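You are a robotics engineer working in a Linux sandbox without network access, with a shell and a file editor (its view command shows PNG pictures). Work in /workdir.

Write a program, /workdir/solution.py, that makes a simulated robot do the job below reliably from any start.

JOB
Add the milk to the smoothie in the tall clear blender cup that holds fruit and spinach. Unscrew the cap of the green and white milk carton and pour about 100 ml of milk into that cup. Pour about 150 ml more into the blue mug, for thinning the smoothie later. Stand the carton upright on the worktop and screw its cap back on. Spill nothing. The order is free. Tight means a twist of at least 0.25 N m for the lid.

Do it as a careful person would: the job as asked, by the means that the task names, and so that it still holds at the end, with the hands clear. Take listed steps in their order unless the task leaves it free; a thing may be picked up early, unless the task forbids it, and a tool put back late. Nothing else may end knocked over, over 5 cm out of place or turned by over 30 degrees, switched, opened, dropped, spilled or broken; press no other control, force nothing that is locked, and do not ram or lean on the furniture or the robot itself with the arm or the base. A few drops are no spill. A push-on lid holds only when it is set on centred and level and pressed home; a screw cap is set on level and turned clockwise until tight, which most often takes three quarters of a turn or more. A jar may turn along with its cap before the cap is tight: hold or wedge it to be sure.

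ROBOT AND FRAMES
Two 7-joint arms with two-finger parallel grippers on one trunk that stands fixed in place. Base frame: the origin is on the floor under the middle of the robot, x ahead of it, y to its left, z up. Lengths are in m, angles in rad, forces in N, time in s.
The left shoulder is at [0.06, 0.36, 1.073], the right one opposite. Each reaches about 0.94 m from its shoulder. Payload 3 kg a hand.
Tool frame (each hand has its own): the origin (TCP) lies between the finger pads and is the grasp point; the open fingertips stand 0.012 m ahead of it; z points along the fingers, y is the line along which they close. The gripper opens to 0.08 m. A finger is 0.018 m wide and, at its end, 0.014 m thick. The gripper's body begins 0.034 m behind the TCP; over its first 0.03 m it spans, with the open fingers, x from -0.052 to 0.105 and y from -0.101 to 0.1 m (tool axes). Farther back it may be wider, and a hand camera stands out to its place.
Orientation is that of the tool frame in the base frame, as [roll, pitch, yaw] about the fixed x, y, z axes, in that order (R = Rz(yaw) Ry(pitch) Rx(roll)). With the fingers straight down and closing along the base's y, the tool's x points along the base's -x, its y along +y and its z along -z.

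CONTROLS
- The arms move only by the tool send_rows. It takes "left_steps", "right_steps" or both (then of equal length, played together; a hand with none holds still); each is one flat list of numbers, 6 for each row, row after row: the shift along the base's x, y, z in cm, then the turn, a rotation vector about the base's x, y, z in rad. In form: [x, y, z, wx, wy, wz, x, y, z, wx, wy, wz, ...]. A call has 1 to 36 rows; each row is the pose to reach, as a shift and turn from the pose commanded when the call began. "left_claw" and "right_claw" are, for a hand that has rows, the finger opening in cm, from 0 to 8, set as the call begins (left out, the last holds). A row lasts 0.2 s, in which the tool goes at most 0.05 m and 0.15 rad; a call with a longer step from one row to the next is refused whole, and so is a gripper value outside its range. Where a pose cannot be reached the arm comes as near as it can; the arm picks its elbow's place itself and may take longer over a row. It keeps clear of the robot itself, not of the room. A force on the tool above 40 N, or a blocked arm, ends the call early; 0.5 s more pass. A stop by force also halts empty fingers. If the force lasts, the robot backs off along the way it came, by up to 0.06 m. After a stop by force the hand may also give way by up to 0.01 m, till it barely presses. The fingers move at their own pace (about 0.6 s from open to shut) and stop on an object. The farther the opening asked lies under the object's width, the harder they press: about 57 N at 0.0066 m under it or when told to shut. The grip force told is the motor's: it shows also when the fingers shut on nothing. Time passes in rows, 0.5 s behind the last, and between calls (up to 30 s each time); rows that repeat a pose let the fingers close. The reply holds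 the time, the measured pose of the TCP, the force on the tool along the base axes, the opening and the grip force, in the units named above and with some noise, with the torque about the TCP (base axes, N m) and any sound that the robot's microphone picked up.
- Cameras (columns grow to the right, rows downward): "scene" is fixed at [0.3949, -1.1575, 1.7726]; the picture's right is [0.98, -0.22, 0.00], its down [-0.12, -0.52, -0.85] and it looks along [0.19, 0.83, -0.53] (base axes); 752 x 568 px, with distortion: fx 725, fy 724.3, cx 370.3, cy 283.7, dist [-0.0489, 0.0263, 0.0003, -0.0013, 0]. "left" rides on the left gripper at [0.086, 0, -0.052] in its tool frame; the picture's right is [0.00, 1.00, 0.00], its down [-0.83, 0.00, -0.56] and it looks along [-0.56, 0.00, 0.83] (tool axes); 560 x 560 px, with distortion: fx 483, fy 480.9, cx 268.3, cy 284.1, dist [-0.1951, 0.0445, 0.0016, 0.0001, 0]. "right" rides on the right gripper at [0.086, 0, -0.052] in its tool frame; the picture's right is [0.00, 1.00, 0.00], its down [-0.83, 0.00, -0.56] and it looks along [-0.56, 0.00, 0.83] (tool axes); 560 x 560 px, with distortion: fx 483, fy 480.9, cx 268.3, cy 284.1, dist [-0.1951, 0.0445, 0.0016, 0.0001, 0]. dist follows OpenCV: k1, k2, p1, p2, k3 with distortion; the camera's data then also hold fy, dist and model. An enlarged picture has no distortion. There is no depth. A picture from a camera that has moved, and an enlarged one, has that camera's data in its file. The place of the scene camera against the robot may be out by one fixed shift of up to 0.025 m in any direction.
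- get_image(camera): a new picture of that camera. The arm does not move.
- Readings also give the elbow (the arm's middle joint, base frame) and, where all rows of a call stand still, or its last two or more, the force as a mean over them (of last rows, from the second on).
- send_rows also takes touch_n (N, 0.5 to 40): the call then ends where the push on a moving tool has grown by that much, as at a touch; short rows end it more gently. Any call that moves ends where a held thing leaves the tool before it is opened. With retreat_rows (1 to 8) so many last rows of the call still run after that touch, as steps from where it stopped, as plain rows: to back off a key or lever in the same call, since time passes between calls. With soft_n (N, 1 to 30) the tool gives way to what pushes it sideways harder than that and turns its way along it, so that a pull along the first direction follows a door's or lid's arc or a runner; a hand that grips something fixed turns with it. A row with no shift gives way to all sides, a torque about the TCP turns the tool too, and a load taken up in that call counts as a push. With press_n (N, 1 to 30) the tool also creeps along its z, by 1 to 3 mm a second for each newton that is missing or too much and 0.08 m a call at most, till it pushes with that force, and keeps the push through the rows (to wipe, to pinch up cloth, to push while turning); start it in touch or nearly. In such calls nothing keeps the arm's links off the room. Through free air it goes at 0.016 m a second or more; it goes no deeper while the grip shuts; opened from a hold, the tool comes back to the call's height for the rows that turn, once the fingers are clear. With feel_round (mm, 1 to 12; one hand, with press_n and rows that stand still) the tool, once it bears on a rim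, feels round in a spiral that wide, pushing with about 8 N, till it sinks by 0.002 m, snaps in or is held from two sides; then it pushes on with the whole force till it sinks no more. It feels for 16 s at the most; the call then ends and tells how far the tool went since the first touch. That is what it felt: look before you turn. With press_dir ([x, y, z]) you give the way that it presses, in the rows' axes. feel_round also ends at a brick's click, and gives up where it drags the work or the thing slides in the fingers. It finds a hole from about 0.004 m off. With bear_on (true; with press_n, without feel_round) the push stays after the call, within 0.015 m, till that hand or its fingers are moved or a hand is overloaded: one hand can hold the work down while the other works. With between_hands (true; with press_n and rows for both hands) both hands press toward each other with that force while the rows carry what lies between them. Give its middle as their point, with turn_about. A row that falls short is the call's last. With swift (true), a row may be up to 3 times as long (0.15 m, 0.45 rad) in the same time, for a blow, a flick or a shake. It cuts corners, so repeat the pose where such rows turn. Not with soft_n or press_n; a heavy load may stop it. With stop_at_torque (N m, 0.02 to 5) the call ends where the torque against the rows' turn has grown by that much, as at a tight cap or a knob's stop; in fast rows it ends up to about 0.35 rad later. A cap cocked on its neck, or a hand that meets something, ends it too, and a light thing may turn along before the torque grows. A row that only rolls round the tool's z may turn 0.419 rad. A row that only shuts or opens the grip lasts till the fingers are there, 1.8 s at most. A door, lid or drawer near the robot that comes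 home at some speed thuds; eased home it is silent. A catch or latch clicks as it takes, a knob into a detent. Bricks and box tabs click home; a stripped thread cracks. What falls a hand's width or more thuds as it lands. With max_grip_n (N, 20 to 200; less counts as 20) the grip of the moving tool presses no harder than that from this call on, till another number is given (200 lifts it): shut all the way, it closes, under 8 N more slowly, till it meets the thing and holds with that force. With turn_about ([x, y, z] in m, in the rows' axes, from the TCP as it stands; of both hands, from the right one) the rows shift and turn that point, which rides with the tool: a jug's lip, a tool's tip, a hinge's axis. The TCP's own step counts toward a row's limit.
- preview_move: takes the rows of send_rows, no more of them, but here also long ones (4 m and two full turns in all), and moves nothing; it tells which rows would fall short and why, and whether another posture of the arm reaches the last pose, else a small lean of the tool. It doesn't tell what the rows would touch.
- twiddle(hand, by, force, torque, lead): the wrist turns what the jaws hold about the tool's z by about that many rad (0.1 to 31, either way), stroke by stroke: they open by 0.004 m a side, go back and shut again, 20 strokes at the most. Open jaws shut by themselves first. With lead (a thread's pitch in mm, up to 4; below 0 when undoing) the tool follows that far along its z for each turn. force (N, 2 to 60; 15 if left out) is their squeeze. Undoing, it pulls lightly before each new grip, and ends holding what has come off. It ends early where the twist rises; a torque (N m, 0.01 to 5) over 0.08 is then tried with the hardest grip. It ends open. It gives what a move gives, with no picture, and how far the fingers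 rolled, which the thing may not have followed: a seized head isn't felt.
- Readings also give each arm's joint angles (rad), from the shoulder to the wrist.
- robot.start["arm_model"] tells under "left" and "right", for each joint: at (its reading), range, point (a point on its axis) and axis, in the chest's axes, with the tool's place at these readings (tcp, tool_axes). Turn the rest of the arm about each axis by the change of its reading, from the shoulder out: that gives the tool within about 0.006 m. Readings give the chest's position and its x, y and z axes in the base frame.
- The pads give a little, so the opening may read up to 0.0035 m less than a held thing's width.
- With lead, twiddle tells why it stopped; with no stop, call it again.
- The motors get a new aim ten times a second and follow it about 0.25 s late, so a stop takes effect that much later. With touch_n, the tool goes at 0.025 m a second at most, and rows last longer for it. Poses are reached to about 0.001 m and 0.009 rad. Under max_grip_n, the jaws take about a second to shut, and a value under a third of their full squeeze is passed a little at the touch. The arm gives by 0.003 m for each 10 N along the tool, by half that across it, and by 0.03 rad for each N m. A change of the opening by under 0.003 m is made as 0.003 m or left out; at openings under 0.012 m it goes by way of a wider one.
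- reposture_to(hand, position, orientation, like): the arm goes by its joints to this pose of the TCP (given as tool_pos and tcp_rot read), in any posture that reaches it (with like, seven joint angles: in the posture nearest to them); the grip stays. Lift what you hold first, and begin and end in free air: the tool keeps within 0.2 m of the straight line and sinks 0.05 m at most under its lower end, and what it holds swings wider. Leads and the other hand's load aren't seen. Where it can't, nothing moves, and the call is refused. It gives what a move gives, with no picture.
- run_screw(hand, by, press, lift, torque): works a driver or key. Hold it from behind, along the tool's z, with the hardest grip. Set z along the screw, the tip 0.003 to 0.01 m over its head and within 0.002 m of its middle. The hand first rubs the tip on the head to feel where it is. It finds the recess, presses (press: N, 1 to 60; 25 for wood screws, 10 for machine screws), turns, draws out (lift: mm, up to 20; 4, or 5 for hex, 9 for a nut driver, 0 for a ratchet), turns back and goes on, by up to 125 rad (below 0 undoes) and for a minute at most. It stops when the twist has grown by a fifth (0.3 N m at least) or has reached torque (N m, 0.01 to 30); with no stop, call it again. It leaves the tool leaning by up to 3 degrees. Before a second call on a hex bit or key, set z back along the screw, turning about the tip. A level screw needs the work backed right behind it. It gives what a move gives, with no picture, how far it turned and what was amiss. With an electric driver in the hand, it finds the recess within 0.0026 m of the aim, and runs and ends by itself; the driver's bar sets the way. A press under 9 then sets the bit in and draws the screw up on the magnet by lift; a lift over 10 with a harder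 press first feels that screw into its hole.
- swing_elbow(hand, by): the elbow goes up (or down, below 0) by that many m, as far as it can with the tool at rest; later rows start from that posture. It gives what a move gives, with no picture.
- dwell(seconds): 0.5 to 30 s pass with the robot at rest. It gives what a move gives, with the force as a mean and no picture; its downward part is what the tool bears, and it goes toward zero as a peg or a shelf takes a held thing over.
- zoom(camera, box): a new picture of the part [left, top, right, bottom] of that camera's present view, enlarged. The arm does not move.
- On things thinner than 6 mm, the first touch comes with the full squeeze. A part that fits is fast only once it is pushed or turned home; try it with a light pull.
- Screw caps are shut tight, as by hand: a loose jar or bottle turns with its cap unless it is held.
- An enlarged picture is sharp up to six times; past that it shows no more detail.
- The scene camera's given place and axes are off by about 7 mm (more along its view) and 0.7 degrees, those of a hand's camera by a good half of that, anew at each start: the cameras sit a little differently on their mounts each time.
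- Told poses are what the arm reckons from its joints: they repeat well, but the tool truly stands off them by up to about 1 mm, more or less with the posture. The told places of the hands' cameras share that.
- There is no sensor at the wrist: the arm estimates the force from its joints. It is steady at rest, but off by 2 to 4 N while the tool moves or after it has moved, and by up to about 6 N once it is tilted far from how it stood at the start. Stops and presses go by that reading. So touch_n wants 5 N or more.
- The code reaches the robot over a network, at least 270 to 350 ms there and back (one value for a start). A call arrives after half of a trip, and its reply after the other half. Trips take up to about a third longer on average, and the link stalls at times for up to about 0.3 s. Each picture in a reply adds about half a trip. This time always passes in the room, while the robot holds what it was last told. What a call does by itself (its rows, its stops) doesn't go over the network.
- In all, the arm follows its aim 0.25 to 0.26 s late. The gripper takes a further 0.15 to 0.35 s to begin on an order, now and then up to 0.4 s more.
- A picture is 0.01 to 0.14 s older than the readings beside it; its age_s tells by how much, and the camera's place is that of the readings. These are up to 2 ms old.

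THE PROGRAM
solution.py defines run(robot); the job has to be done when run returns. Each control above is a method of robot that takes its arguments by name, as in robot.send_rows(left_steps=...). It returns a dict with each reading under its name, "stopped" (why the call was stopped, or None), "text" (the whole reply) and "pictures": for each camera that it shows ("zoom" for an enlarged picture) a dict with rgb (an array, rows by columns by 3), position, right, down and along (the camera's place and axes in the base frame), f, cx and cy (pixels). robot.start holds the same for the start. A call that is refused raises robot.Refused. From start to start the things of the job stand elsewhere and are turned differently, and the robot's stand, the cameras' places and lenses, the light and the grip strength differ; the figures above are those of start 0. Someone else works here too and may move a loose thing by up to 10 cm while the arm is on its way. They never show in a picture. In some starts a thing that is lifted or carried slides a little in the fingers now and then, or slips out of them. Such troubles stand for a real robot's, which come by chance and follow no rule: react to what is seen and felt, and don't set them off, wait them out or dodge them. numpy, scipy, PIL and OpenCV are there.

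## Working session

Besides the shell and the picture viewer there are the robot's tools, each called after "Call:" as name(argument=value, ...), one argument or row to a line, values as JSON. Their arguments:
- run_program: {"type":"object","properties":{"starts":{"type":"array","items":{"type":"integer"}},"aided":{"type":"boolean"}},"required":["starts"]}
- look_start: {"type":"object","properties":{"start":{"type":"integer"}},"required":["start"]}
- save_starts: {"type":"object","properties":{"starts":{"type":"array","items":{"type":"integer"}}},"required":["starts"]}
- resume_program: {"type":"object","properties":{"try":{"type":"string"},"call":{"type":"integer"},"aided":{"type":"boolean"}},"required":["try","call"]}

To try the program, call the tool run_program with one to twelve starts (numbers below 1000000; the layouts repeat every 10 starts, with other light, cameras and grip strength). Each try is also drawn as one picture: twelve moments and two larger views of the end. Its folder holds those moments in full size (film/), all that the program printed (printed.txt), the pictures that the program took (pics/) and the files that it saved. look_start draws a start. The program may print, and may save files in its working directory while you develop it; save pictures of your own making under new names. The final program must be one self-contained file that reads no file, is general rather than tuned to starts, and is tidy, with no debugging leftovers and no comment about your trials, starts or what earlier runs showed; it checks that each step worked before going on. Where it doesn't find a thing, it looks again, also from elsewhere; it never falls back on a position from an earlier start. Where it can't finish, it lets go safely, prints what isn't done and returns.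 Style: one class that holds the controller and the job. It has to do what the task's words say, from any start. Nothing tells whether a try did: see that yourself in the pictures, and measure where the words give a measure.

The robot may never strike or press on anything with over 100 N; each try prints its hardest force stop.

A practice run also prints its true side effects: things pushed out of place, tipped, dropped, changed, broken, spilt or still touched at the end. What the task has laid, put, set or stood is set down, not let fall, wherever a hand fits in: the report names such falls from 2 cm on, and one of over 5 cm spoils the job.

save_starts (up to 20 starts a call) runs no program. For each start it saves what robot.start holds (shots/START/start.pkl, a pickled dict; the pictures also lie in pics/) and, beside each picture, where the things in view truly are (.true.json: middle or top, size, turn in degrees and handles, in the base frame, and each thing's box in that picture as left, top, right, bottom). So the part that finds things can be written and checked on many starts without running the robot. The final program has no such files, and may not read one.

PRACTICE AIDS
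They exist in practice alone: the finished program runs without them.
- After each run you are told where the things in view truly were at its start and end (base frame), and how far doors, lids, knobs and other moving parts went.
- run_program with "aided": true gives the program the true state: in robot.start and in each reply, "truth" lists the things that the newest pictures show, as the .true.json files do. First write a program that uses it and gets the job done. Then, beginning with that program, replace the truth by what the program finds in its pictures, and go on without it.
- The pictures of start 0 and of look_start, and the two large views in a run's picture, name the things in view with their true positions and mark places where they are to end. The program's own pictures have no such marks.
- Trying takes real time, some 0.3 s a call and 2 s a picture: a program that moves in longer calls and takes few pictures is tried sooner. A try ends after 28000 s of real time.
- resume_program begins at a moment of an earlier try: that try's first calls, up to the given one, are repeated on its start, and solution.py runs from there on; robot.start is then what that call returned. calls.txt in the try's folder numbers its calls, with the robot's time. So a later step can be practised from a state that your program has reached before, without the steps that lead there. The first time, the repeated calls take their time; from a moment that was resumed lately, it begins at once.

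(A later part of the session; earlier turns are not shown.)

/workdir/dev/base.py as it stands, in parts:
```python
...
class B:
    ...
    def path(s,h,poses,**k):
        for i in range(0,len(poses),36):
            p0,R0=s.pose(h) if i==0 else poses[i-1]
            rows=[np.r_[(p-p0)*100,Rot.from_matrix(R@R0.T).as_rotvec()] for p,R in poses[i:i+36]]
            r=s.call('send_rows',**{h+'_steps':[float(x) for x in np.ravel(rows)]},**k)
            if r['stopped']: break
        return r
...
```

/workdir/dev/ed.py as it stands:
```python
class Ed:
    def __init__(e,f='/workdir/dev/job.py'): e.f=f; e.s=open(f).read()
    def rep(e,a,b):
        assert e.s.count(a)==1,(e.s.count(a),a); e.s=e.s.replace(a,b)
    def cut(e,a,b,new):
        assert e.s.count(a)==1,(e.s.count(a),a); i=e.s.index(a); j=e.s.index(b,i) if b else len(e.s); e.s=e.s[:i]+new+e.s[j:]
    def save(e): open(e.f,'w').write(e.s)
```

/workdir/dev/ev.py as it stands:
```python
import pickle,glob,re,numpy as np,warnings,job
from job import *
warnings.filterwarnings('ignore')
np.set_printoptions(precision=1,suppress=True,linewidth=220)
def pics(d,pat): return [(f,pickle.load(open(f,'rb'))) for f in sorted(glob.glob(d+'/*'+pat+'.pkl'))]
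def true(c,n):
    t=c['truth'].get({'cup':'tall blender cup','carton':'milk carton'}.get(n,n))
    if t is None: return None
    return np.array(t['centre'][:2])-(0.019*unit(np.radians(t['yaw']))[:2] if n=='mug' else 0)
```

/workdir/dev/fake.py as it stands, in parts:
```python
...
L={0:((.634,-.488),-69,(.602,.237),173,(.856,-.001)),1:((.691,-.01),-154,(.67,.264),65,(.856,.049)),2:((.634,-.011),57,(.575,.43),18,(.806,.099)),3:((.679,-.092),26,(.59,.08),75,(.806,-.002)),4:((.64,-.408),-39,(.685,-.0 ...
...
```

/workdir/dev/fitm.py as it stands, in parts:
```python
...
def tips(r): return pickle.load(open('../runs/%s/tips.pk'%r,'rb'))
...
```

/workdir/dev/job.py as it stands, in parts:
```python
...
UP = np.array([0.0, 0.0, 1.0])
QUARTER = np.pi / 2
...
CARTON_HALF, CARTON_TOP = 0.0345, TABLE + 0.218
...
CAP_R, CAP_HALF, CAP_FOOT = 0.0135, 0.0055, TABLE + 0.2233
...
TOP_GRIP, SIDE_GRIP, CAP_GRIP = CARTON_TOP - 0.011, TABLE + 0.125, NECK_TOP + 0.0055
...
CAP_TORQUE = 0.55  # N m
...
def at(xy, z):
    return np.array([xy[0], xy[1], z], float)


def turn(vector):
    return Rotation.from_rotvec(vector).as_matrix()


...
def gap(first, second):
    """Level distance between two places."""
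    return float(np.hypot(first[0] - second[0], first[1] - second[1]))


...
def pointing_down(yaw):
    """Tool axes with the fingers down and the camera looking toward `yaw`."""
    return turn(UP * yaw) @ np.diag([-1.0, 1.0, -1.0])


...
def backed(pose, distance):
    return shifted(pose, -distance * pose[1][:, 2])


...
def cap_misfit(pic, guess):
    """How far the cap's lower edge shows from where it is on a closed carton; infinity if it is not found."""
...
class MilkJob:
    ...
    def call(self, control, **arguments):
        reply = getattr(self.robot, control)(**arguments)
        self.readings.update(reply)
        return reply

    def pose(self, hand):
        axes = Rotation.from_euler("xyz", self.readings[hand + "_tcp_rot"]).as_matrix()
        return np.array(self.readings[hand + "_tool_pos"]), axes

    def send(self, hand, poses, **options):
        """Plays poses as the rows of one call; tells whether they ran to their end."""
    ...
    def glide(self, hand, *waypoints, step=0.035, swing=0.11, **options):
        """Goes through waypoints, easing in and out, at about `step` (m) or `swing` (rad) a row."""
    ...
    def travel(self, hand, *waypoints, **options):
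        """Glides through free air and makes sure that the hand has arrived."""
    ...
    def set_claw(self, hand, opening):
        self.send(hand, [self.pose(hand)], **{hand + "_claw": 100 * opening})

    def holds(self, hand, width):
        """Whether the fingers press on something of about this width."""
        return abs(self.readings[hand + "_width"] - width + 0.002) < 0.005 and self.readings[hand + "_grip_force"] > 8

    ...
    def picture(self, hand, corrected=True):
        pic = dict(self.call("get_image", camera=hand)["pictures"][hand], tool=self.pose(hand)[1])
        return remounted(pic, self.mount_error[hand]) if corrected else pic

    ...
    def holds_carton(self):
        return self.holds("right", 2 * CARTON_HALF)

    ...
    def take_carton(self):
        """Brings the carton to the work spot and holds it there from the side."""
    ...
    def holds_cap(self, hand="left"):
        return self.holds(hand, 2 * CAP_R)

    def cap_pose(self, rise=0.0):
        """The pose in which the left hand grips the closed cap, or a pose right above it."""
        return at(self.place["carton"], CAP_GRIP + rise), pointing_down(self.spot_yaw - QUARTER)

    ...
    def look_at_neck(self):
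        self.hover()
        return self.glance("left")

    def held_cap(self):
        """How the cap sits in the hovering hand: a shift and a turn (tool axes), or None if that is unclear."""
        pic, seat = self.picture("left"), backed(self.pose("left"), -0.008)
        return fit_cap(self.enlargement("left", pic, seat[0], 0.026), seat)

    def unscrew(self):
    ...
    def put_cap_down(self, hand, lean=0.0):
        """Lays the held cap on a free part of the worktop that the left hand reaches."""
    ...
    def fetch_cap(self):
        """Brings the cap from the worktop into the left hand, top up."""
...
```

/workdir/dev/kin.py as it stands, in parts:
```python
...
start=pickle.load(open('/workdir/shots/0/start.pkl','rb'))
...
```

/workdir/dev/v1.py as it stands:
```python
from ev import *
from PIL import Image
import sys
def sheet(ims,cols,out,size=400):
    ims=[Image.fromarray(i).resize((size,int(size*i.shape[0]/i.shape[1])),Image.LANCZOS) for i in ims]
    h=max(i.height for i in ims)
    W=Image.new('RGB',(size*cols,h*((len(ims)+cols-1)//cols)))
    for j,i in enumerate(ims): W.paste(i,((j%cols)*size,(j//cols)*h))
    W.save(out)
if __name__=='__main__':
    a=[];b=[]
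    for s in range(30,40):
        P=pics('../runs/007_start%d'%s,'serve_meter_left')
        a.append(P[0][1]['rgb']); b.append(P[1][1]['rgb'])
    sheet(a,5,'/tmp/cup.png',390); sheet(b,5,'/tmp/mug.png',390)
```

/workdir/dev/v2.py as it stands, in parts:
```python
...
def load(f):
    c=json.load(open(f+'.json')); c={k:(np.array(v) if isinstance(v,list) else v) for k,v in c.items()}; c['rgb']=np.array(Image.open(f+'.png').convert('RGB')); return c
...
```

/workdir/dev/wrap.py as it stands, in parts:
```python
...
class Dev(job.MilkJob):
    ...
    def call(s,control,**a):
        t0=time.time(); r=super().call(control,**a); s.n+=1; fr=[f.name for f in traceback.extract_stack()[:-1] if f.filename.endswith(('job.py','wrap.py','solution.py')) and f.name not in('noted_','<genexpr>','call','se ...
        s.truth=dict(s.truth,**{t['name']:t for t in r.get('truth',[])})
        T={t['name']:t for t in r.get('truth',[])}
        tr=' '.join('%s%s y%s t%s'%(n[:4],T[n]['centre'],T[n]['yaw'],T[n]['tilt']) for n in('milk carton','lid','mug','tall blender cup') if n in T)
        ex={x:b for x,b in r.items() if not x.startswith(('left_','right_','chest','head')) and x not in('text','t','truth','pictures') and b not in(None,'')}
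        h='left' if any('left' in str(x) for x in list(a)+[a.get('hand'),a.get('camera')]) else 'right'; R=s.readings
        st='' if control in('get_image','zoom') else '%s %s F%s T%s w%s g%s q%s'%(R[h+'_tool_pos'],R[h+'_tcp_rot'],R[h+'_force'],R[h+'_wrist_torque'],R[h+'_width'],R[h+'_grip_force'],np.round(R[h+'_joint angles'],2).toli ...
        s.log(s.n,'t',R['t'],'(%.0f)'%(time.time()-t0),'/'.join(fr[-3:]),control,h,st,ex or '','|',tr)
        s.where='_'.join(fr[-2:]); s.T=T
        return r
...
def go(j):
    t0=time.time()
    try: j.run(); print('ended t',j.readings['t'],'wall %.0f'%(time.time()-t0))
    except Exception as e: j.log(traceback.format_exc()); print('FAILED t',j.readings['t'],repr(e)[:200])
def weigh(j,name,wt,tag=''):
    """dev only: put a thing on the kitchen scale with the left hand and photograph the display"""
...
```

```bash
cd /workdir/dev; cat > /tmp/a.py <<'E'
import sys; sys.path.insert(0,'/workdir/dev')
from v1 import *
import pickle
a=[]
for s in (40,44,48):
    d='../runs/008_start%d'%s
    T={t['n']+1:t for t in pickle.load(open(d+'/tips.pk','rb'))}
    P=[(f,p) for f,p in pics(d,'serve_meter_zoom') if T.get(int(f.split('/')[-1][:3]),{}).get('name')=='mug']
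    print(s,[(round(np.degrees(T[int(f.split('/')[-1][:3])]['end'])),round(T[int(f.split('/')[-1][:3])]['served'])) for f,p in P])
    k=[i for i,(f,p) in enumerate(P) if T[int(f.split('/')[-1][:3])]['served']>3][0]
    for i in np.linspace(k,len(P)-2,6).astype(int): a.append(P[i][1]['rgb'])
sheet(a,6,'/tmp/s.png',320)
E
python3 /tmp/a.py; grep -n "aside" job_v1.py base.py | head
```

```text
40 [(83, 4), (83, 19), (84, 31), (84, 43), (84, 55), (85, 67), (85, 79), (86, 90), (86, 103), (86, 115), (87, 128), (87, 140), (76, 149)]
44 [(84, 4), (84, 17), (85, 27), (85, 42), (85, 53), (86, 63), (86, 74), (86, 87), (87, 98), (87, 110), (87, 122), (88, 134), (88, 145), (77, 159)]
48 [(83, 6), (83, 24), (83, 36), (84, 46), (84, 59), (85, 69), (85, 83), (85, 93), (85, 106), (86, 117), (75, 134)]
job_v1.py:540:        aside = QUARTER if hand == "right" else -QUARTER
job_v1.py:543:            for extra, standoff in ((aside, 0.1), (0.0, 0.1), (0.0, 0.048)):
job_v1.py:601:            aside = np.interp(np.degrees(tilt), [63, 78], [0.021, 0.002])
job_v1.py:602:            lip = at(self.place[name], RIM[name] + 0.03) - 0.012 * unit(yaw - QUARTER) - aside * unit(yaw)
```

View /tmp/s.png

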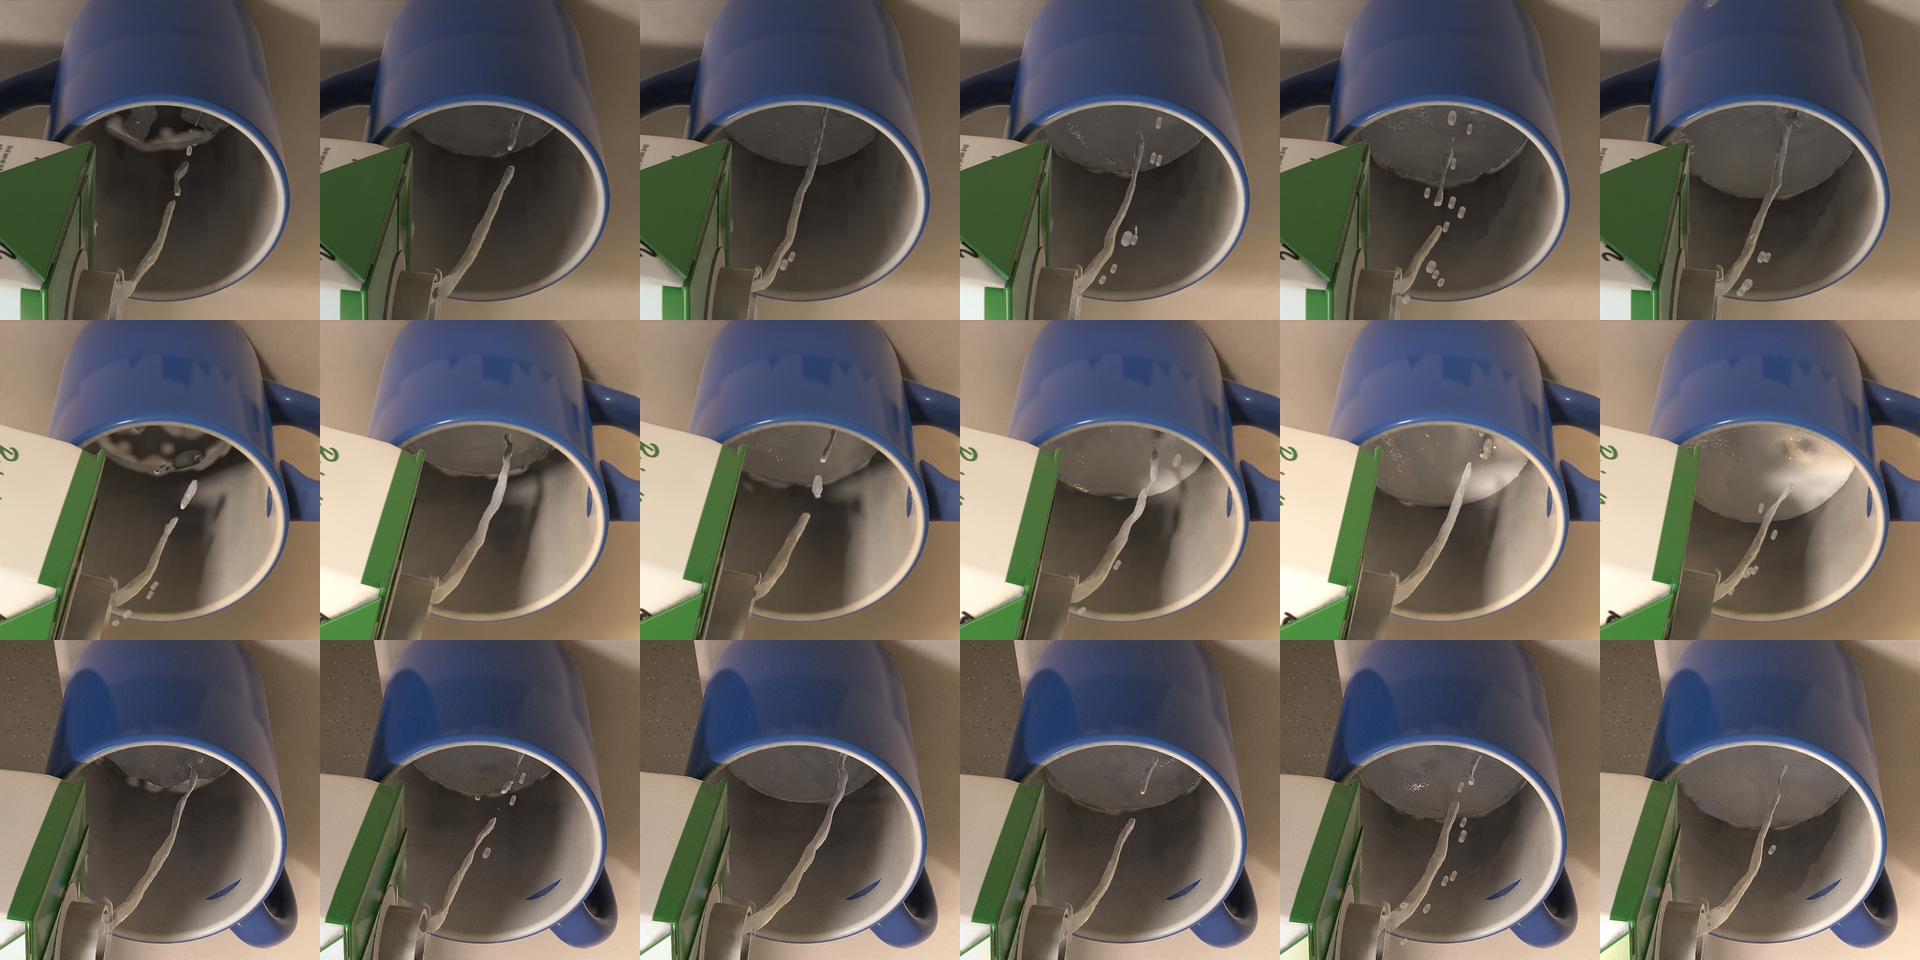

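```bash
cd /workdir/dev; for r in ../runs/009_* ../runs/010_* ../runs/008_start45; do echo "$(basename $r): $(grep -o "lid\[[^]]*\] y[^ ]* t[^ ]*" $r/log.txt | awk -F'[][,]' '$4<0.93' | head -1) | $(grep -o "milk\[[^]]*\]" $r/log.txt | tail -1) | $(grep -v "^lying\|^seat" $r/printed.txt | tr '\n' ' ' | cut -c1-170)"; done; cat ../runs/009_start50/solution.py | head -30; cat kin.py
```

```text
009_start50: lid[0.795, 0.074, 0.906] y-163.0 t179 | milk[0.573, -0.002, 1.016] | Stopped: the dropped cap could not be brought back. FAILED t 228.1 TypeError("'NoneType' object is not subscriptable") 
009_start51: lid[0.829, 0.117, 0.906] y-51.0 t177 | milk[0.571, 0.0, 1.016] | Stopped: the cap has fallen where neither hand can take it. FAILED t 140.8 TypeError("'NoneType' object is not subscriptable") 
009_start52: lid[0.801, 0.17, 0.909] y82.0 t163 | milk[0.566, 0.001, 1.016] | Stopped: the cap has fallen where neither hand can take it. FAILED t 146.0 TypeError("'NoneType' object is not subscriptable") 
009_start53: lid[0.776, 0.075, 0.906] y108.0 t180 | milk[0.535, -0.071, 1.016] | Stopped: the cap has fallen where neither hand can take it. FAILED t 141.9 TypeError("'NoneType' object is not subscriptable") 
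009_start55:  | milk[0.57, 0.001, 1.016] | Stopped: the cap has fallen where neither hand can take it. FAILED t 141.2 TypeError("'NoneType' object is not subscriptable") 
009_start57: lid[0.889, 0.045, 0.905] y-66.0 t0 | milk[0.606, 0.0, 1.016] | Stopped: the cap has fallen where neither hand can take it. FAILED t 141.4 TypeError("'NoneType' object is not subscriptable") 
009_start58: lid[0.871, 0.108, 0.915] y165.0 t111 | milk[0.575, -0.001, 1.016] | Stopped: the cap has fallen where neither hand can take it. FAILED t 179.5 TypeError("'NoneType' object is not subscriptable") 
009_start59:  | milk[0.572, -0.001, 1.016] | Stopped: the cap has fallen where neither hand can take it. FAILED t 141.8 TypeError("'NoneType' object is not subscriptable") 
010_start60:  | milk[0.574, -0.005, 1.016] | Stopped: the left hand was stopped on its way: stopped in row 14 (left hand): the arm was blocked; the commanded pose is now the measured one. Stopped: the left hand was 
010_start62: lid[0.627, 0.14, 0.905] y-90.0 t0 | milk[0.567, -0.001, 1.016] | Stopped: the cap has fallen where neither hand can take it. Not done: about 0 ml of 100 ml of milk went into the cup. Not done: about 0 ml of 150 ml of milk went into the
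010_start63:  | milk[0.556, -0.08, 1.016] | Stopped: there is no free place to lay the cap down. Stopped: there is no free place to lay the cap down. Not done: about 0 ml of 100 ml of milk went into the cup. Not do
010_start64: lid[0.625, 0.09, 0.906] y-72.0 t1 | milk[0.585, -0.089, 1.016] | Not done: about 0 ml of 100 ml of milk went into the cup. Not done: about 0 ml of 150 ml of milk went into the mug. The carton is closed. ended t 213.0 wall 469 
010_start65: lid[0.648, 0.12, 0.906] y66.0 t0 | milk[0.569, 0.001, 1.016] | Stopped: the left hand was stopped on its way: stopped in row 8 (left hand): the arm was blocked; the commanded pose is now the measured one. Not done: about 0 ml of 100 
010_start67: lid[0.711, 0.12, 0.906] y-112.0 t1 | milk[0.61, 0.0, 1.016] | Stopped: the cap has fallen where neither hand can take it. Not done: about 0 ml of 100 ml of milk went into the cup. Not done: about 0 ml of 150 ml of milk went into the
010_start69: lid[0.649, 0.119, 0.906] y-24.0 t1 | milk[0.386, -0.27, 1.419] | Stopped: the cap does not come off. Not done: about 0 ml of 100 ml of milk went into the cup. Not done: about 0 ml of 150 ml of milk went into the mug. Not done: the cart
008_start45: lid[0.718, -0.052, 0.909] y-107.0 t167 | milk[0.564, 0.001, 1.017] | 5 {'cup': 110, 'mug': 140} FAILED t 157.5 RuntimeError('the left hand was stopped on its way: stopped in row 10 (left hand): the held thing left the tool; the commanded p
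import sys,os; sys.path.insert(0,'/workdir/dev')
from wrap import *
from fake import L
class D(Dev):
    def serve(s,name):
        s.watch(name)
        s.set_claw('left',0.05); s.has_cap=None; s.call('dwell',seconds=2)
        s.hover()
        if name=='cup':
            s.recover_cap(); s.hover(); print('seat',s.cap_rest,s.held_cap())
def run(robot):
    j=D(robot); real=job.fit_lying_cap
    def fl(pic,g):
        r=real(pic,g); t=j.truth['lid']; print('lying',t['centre'],t['tilt'],'guess',g,'fit',r)
        return r and (r[0],t['tilt']>90)
    job.fit_lying_cap=fl
    go(j)
import numpy as np, pickle
from scipy.spatial.transform import Rotation as Rot
def skew(a): return np.array([[0,-a[2],a[1]],[a[2],0,-a[0]],[-a[1],a[0],0]])
def rot(axis,ang):
    K=skew(axis); return np.eye(3)+np.sin(ang)*K+(1-np.cos(ang))*K@K
class Arm:
    def __init__(s,start,hand):
        m=start['arm_model'][hand]; c=np.array(start['chest position'])
        s.q0=np.array(m['at']); s.lim=np.array(m['range']); s.P=np.array(m['point'])+c
        s.A=np.array(m['axis']); s.A/=np.linalg.norm(s.A,axis=1)[:,None]
        s.p0=np.array(m['tcp'])+c; s.R0=Rot.from_matrix(np.array(m['tool_axes']).T).as_matrix()
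    def fk(s,q):
        R=np.eye(3); t=np.zeros(3); P=[];A=[]
        for i in range(7):
            P.append(R@s.P[i]+t); A.append(R@s.A[i])
            Ri=rot(s.A[i],q[i]-s.q0[i]); t=t+R@(s.P[i]-Ri@s.P[i]); R=R@Ri
        return R@s.p0+t,R@s.R0,np.array(P),np.array(A)
    def ik(s,p,R,q,it=100,margin=0.05,pref=None):
        q=np.array(q,float)
        for k in range(it):
            pp,RR,P,A=s.fk(q)
            e=np.r_[p-pp,0.3*Rot.from_matrix(R@RR.T).as_rotvec()]
            if np.linalg.norm(e)<2e-4 and (pref is None or k>20): return q,True
            J=np.r_[np.cross(A,pp-P).T,0.3*A.T]
            Ji=J.T@np.linalg.inv(J@J.T+1e-4*np.eye(6))
            d=Ji@e
            if pref is not None and k<20: d+=(np.eye(7)-Ji@J)@(pref-q)*0.5
            d*=min(1,0.3/np.abs(d).max())
            q=np.clip(q+d,s.lim[:,0]+margin,s.lim[:,1]-margin)
        return q,False
def side(yaw,up=1,roll=0):
    z=np.array([np.cos(yaw),np.sin(yaw),0]); x=np.array([0,0,up*1.]); 
    return np.c_[x,np.cross(z,x),z]@rot([0,0,1],roll)
start=pickle.load(open('/workdir/shots/0/start.pkl','rb'))
arms={h:Arm(start,h) for h in('left','right')}
```

```bash
cd /workdir/dev; cp job.py job_v3.py; cat > /tmp/e.py <<'E'
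import sys; sys.path.insert(0,'/workdir/dev')
from ed import Ed
e=Ed()
e.rep('''    def holds(self, hand, width):
        """Whether the fingers press on something of about this width."""
        return abs(self.readings[hand + "_width"] - width + 0.002) < 0.005 and self.readings[hand + "_grip_force"] > 8
''','''    def holds(self, hand, width, tolerance):
        """Whether the fingers press on something of about this width."""
        return abs(self.readings[hand + "_width"] - width) < tolerance and self.readings[hand + "_grip_force"] > 8
''')
e.rep('''        return self.holds("right", 2 * CARTON_HALF)
''','''        return self.holds("right", 2 * CARTON_HALF - 0.002, 0.005)
''')
e.rep('''        return self.holds(hand, 2 * CAP_R)
''','''        return self.holds(hand, 2 * CAP_R - 0.0005, 0.003)
''')
e.rep('''        self.has_cap = self.cap_rest = None
        self.closed = True

''','''        self.has_cap = self.cap_rest = None
        self.neck_error = np.zeros(2)
        self.closed = True
''')
e.rep('''        return at(self.place["carton"], CAP_GRIP + rise), pointing_down(self.spot_yaw - QUARTER)
''','''        return at(self.place["carton"] + self.neck_error, CAP_GRIP + rise), pointing_down(self.spot_yaw - QUARTER)
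''')
e.cut('''    def unscrew(self):''','''    # -------------------------------------------------------------------------- the cap on the worktop''','''    def unscrew(self):
        """Takes the cap off, and notes how it sits in the hand and where it has left the neck; tells success."""
        self.travel("left", self.cap_pose(0.022), left_claw=4.5)
        if not self.glide("left", self.cap_pose(), step=0.005, touch_n=9):
            raise RuntimeError("the fingers do not get round the cap")
        self.set_claw("left", 0)
        if self.holds_cap():
            self.closed = False
            for _ in range(3):
                self.call("twiddle", hand="left", by=-9, force=40, torque=1.5, lead=-3)
                if self.holds_cap():
                    self.has_cap = "left"
                    break
        if not self.has_cap:
            self.set_claw("left", 0.045)
        came_off = self.pose("left")
        self.travel("left", backed(came_off, 0.03), step=0.008)
        if self.look_at_neck() < 0.004 and self.has_cap:
            self.neck_error, self.cap_rest = came_off[0][:2] - self.place["carton"], self.held_cap()
        return not self.closed

    def settle_cap(self):
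        """Presses the held cap down and feels round till it sits over the neck; tells whether it is still held."""
        return self.holds_cap() and self.send("left", [self.pose("left")] * 6, press_n=8, feel_round=4) is not None

    def set_cap_on(self):
        """Sets the held cap level on the neck, allowing for how it has slid, and grips it centred; tells success."""
        seen = self.held_cap()
        slid = np.zeros(4) if seen is None or self.cap_rest is None else (seen - self.cap_rest) * [1, 0, 1, 1]
        astray = np.linalg.norm(slid[:3]) > 0.002 or abs(slid[3]) > 0.08
        p, axes = self.cap_pose(0.013)
        if astray:
            middle = p + axes @ (0.008 * UP)
            axes = axes @ turn([0, -slid[3], 0])
            p = middle - axes @ (0.008 * UP + slid[:3])
        self.travel("left", (p + 0.015 * UP, axes), (p, axes), step=0.008)
        if not self.holds_cap():
            return False
        self.send("left", [self.pose("left")] * 6, press_n=8, feel_round=4)
        if astray:
            self.set_claw("left", 0.045)
            self.travel("left", self.cap_pose(0.003), step=0.004)
            self.set_claw("left", 0)
            self.send("left", [self.pose("left")] * 6, press_n=6)
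        return self.holds_cap()

    def screw_on(self):
        for _ in range(4):
            if not self.holds_cap():
                self.fetch_cap()
            if self.grip_pose is None:
                self.take_carton()
            if self.look_at_neck() == np.inf or not self.set_cap_on():
                continue
            stop = str(self.call("twiddle", hand="left", by=12, force=40, torque=CAP_TORQUE, lead=3)["stopped"])
            self.travel("left", backed(self.pose("left"), 0.03), step=0.01)
            if self.holds("left", 2 * CAP_HALF, 0.004):  # it has tipped over between the fingers
                self.put_cap_down("left")
                continue
            self.has_cap = None
            self.travel("left", self.cap_pose(0.03), swing=0.118)
            tight = "twist" in stop or "too hard" in stop
            self.closed = tight and cap_misfit(self.picture("left"), self.place["carton"]) < 0.0016
            if self.closed:
                return
            self.unscrew()
        raise RuntimeError("the cap does not go on tight")

''')
e.rep('''    def settle_cap(self):
        """Presses the held cap down and feels round till it sits over the neck; tells whether it is still held."""
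        return self.holds_cap() and self.send("left", [self.pose("left")] * 6, press_n=8, feel_round=4) is not None

''','')
e.rep('''        self.unscrew()
        if self.has_cap:
            self.cap_rest = self.held_cap()
            self.put_cap_down("left")
''','''        if not (self.unscrew() or self.unscrew()):
            raise RuntimeError("the cap does not come off")
''')
e.rep('''        if self.holds_carton():
            p = self.pose("right")[0]
            if self.grip_pose is None:''','''        if self.holds("right", 0.06, 0.02):
            p = self.pose("right")[0]
            if self.grip_pose is None:''')
e.save()
E
python3 /tmp/e.py; grep -n "def unscrew" -A 22 job.py
```

```text
947:    def unscrew(self):
948-        """Takes the cap off, and notes how it sits in the hand and where it has left the neck; tells success."""
949-        self.travel("left", self.cap_pose(0.022), left_claw=4.5)
950-        if not self.glide("left", self.cap_pose(), step=0.005, touch_n=9):
951-            raise RuntimeError("the fingers do not get round the cap")
952-        self.set_claw("left", 0)
953-        if self.holds_cap():
954-            self.closed = False
955-            for _ in range(3):
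956-                self.call("twiddle", hand="left", by=-9, force=40, torque=1.5, lead=-3)
957-                if self.holds_cap():
958-                    self.has_cap = "left"
959-                    break
960-        if not self.has_cap:
961-            self.set_claw("left", 0.045)
962-        came_off = self.pose("left")
963-        self.travel("left", backed(came_off, 0.03), step=0.008)
964-        if self.look_at_neck() < 0.004 and self.has_cap:
965-            self.neck_error, self.cap_rest = came_off[0][:2] - self.place["carton"], self.held_cap()
966-        return not self.closed
967-
968-    def set_cap_on(self):
969-        """Sets the held cap level on the neck, allowing for how it has slid, and grips it centred; tells success."""
```

```bash
cd /workdir/dev; cat > /tmp/e.py <<'E'
import sys; sys.path.insert(0,'/workdir/dev')
from ed import Ed
e=Ed()
e.cut('''    def unscrew(self):''','''    def set_cap_on(self):''','''    def unscrew(self):
        """Works till the neck is bare; notes how the cap sits in the hand, and where it has left the neck."""
        for _ in range(4):
            self.travel("left", self.cap_pose(0.022), left_claw=4.5)
            if not self.glide("left", self.cap_pose(), step=0.005, touch_n=9):
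                raise RuntimeError("the fingers do not get round the cap")
            self.set_claw("left", 0)
            bare = self.readings["left_width"] < 2 * CAP_R - 0.0035
            if self.holds_cap():
                self.closed = False
                self.call("twiddle", hand="left", by=-12, force=40, torque=1.5, lead=-3)
            if self.holds_cap():
                self.has_cap = "left"
            else:
                self.set_claw("left", 0.045)
            came_off = self.pose("left")
            self.travel("left", backed(came_off, 0.03), step=0.008)
            if self.look_at_neck() < 0.004 and self.has_cap:
                self.neck_error, self.cap_rest = came_off[0][:2] - self.place["carton"], self.held_cap()
            if bare or self.has_cap:
                return
        raise RuntimeError("the cap does not come off")

''')
e.rep('''        if not (self.unscrew() or self.unscrew()):
            raise RuntimeError("the cap does not come off")
''','''        self.unscrew()
''')
e.save()
E
python3 /tmp/e.py; cat ../runs/008_start43/solution.py; cat scales.py; cat tips.py
```

```text
import sys,os; sys.path.insert(0,'/workdir/dev')
from wrap import *
from fake import L
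class D(Dev):
    ladder=False
    def call(s,control,**a):
        if control=='twiddle' and a['by']>0 and s.ladder:
            for tq in (0.15,0.25,0.45,0.45,0.7,1.0):
                r=super().call(control,**dict(a,torque=tq)); print('tq',tq,r['fingers rolled'],r['stopped'],r.get('heard'),s.truth['lid']['yaw'],s.truth['lid']['foot_top_z'])
            return r
        return super().call(control,**a)
def run(robot):
    T={t['name']:t for t in robot.start['truth']}; wt=T['worktop']['top']
    l=min(L,key=lambda k:gap(L[k][0],T['milk carton']['centre']))
    job.AMOUNTS.update(cup=[100,80,120,100,90,110,100,85,115,100][l],mug=[150,170,130,150,160,140,150,175,135,150][l])
    j=D(robot); j.ladder=l in(1,9); print(l,job.AMOUNTS)
    if l in(0,6):
        try:
            j.search(["mug","cup"],("left","right"))
            for n in('mug','cup'):
                t=T[{'cup':'tall blender cup'}.get(n,n)]
                j.place[n]=np.array(t['centre'][:2])-(0.019*unit(np.radians(t['yaw']))[:2] if n=='mug' else np.array([-0.003,-0.001])); weigh(j,n,wt,'0')
        except Exception as e: print('weigh',repr(e)[:150])
    go(j); print({n:round(j.served(n)) for n in j.poured},'left',round(j.weights@j.milk))
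    if j.readings['t']>100 and j.grip_pose is None:
        try:
            for n in('carton','mug','cup'): weigh(j,n,wt)
        except Exception as e: print('weigh',repr(e)[:150])
import glob,cv2,numpy as np,sys
from v1 import sheet
ims=[]
for f in sorted(glob.glob('../runs/%s*/scale_*.png'%sys.argv[1])):
    im=cv2.imread(f)[...,::-1]; im=np.ascontiguousarray(im[60:420]); cv2.putText(im,f.split('start')[1].replace('/scale_',' ')[:-4],(5,50),0,1.8,(255,0,0),4); ims.append(im)
sheet(ims,8,'/tmp/s.png',220)
import pickle,glob,sys,numpy as np
for d in sorted(glob.glob('../runs/%s*/tips.pk'%sys.argv[1])):
    T=pickle.load(open(d,'rb'))
    for n in('cup','mug'):
        print(d.split('start')[1][:-8],n,' '.join('%.1f:%.0f%s'%(np.degrees(t['end']-t['zero']),t['served'],'/%.0f'%t['seen'] if t.get('seen') is not None else '') for t in T if t['name']==n))
    print('   pause',np.round([t['pause'] or 0 for t in T][1:8],2))
```

```bash
cd /workdir; cat > solution.py <<'E'
import sys,os; sys.path.insert(0,'/workdir/dev')
from wrap import *
from fake import L
class D(Dev):
    first=True
    def carry(s,*a,**k):
        if k.get('step')==0.008: s.picture('right')
        r=super().carry(*a,**k); s.picture('right'); return r
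    def call(s,control,**a):
        r=super().call(control,**a)
        if 'feel_round' in a or (control=='twiddle' and a['by']>0):
            T=s.truth; print(control,'off',np.round(1e3*(np.array(T['lid']['centre'])-T['milk carton']['centre'])[:2]),'z',T['lid']['centre'][2],'tilt',T['lid']['tilt'],'tcp',r['left_tool_pos'],r['stopped'],{k:v for k,v in r.items() if not k.startswith(('left','right','chest','head')) and k not in('text','t','truth','pictures','stopped')})
        return r
    def set_cap_on(s):
        if s.first:
            s.first=False; d=[(0,0),(2,0),(-2,0),(0,2),(3,0),(-3,0),(0,-3),(0,0),(2.5,2.5),(0,0)][s.l]; print('error',s.neck_error*1e3,'added',d); s.neck_error=s.neck_error+np.array(d)*1e-3
        return super().set_cap_on()
def run(robot):
    T={t['name']:t for t in robot.start['truth']}; wt=T['worktop']['top']
    j=D(robot); j.l=min(L,key=lambda k:gap(L[k][0],T['milk carton']['centre']))
    go(j); print('left',j.weights is not None and round(j.weights@j.milk))
    if j.closed and j.grip_pose is None:
        try:
            for n in('carton','mug','cup'): weigh(j,n,wt)
        except Exception as e: print('weigh',repr(e)[:150])
E
cd dev; python3 -c "import job"; python3 fake.py | cut -c1-150 | head -3
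```

```text
0 spot [0.57 0.  ] 90 | cup yaw 82 az 104 sR 0.598 sL 0.656 room 0.091 ymax 0.41 lip [109.  56.  50.  41.  34.] lift 0.022 | mug yaw 82 az 84 sR 0.528
1 spot [0.57 0.  ] 90 | cup yaw 82 az 104 sR 0.613 sL 0.654 room 0.091 ymax 0.46 lip [109.  56.  50.  41.  34.] lift 0.022 | mug yaw 82 az 84 sR 0.564
2 spot [0.57 0.  ] 90 | cup yaw 82 az 104 sR 0.586 sL 0.607 room 0.091 ymax 0.51 lip [109.  56.  50.  41.  34.] lift 0.022 | mug yaw 82 az 24 sR 0.657
```

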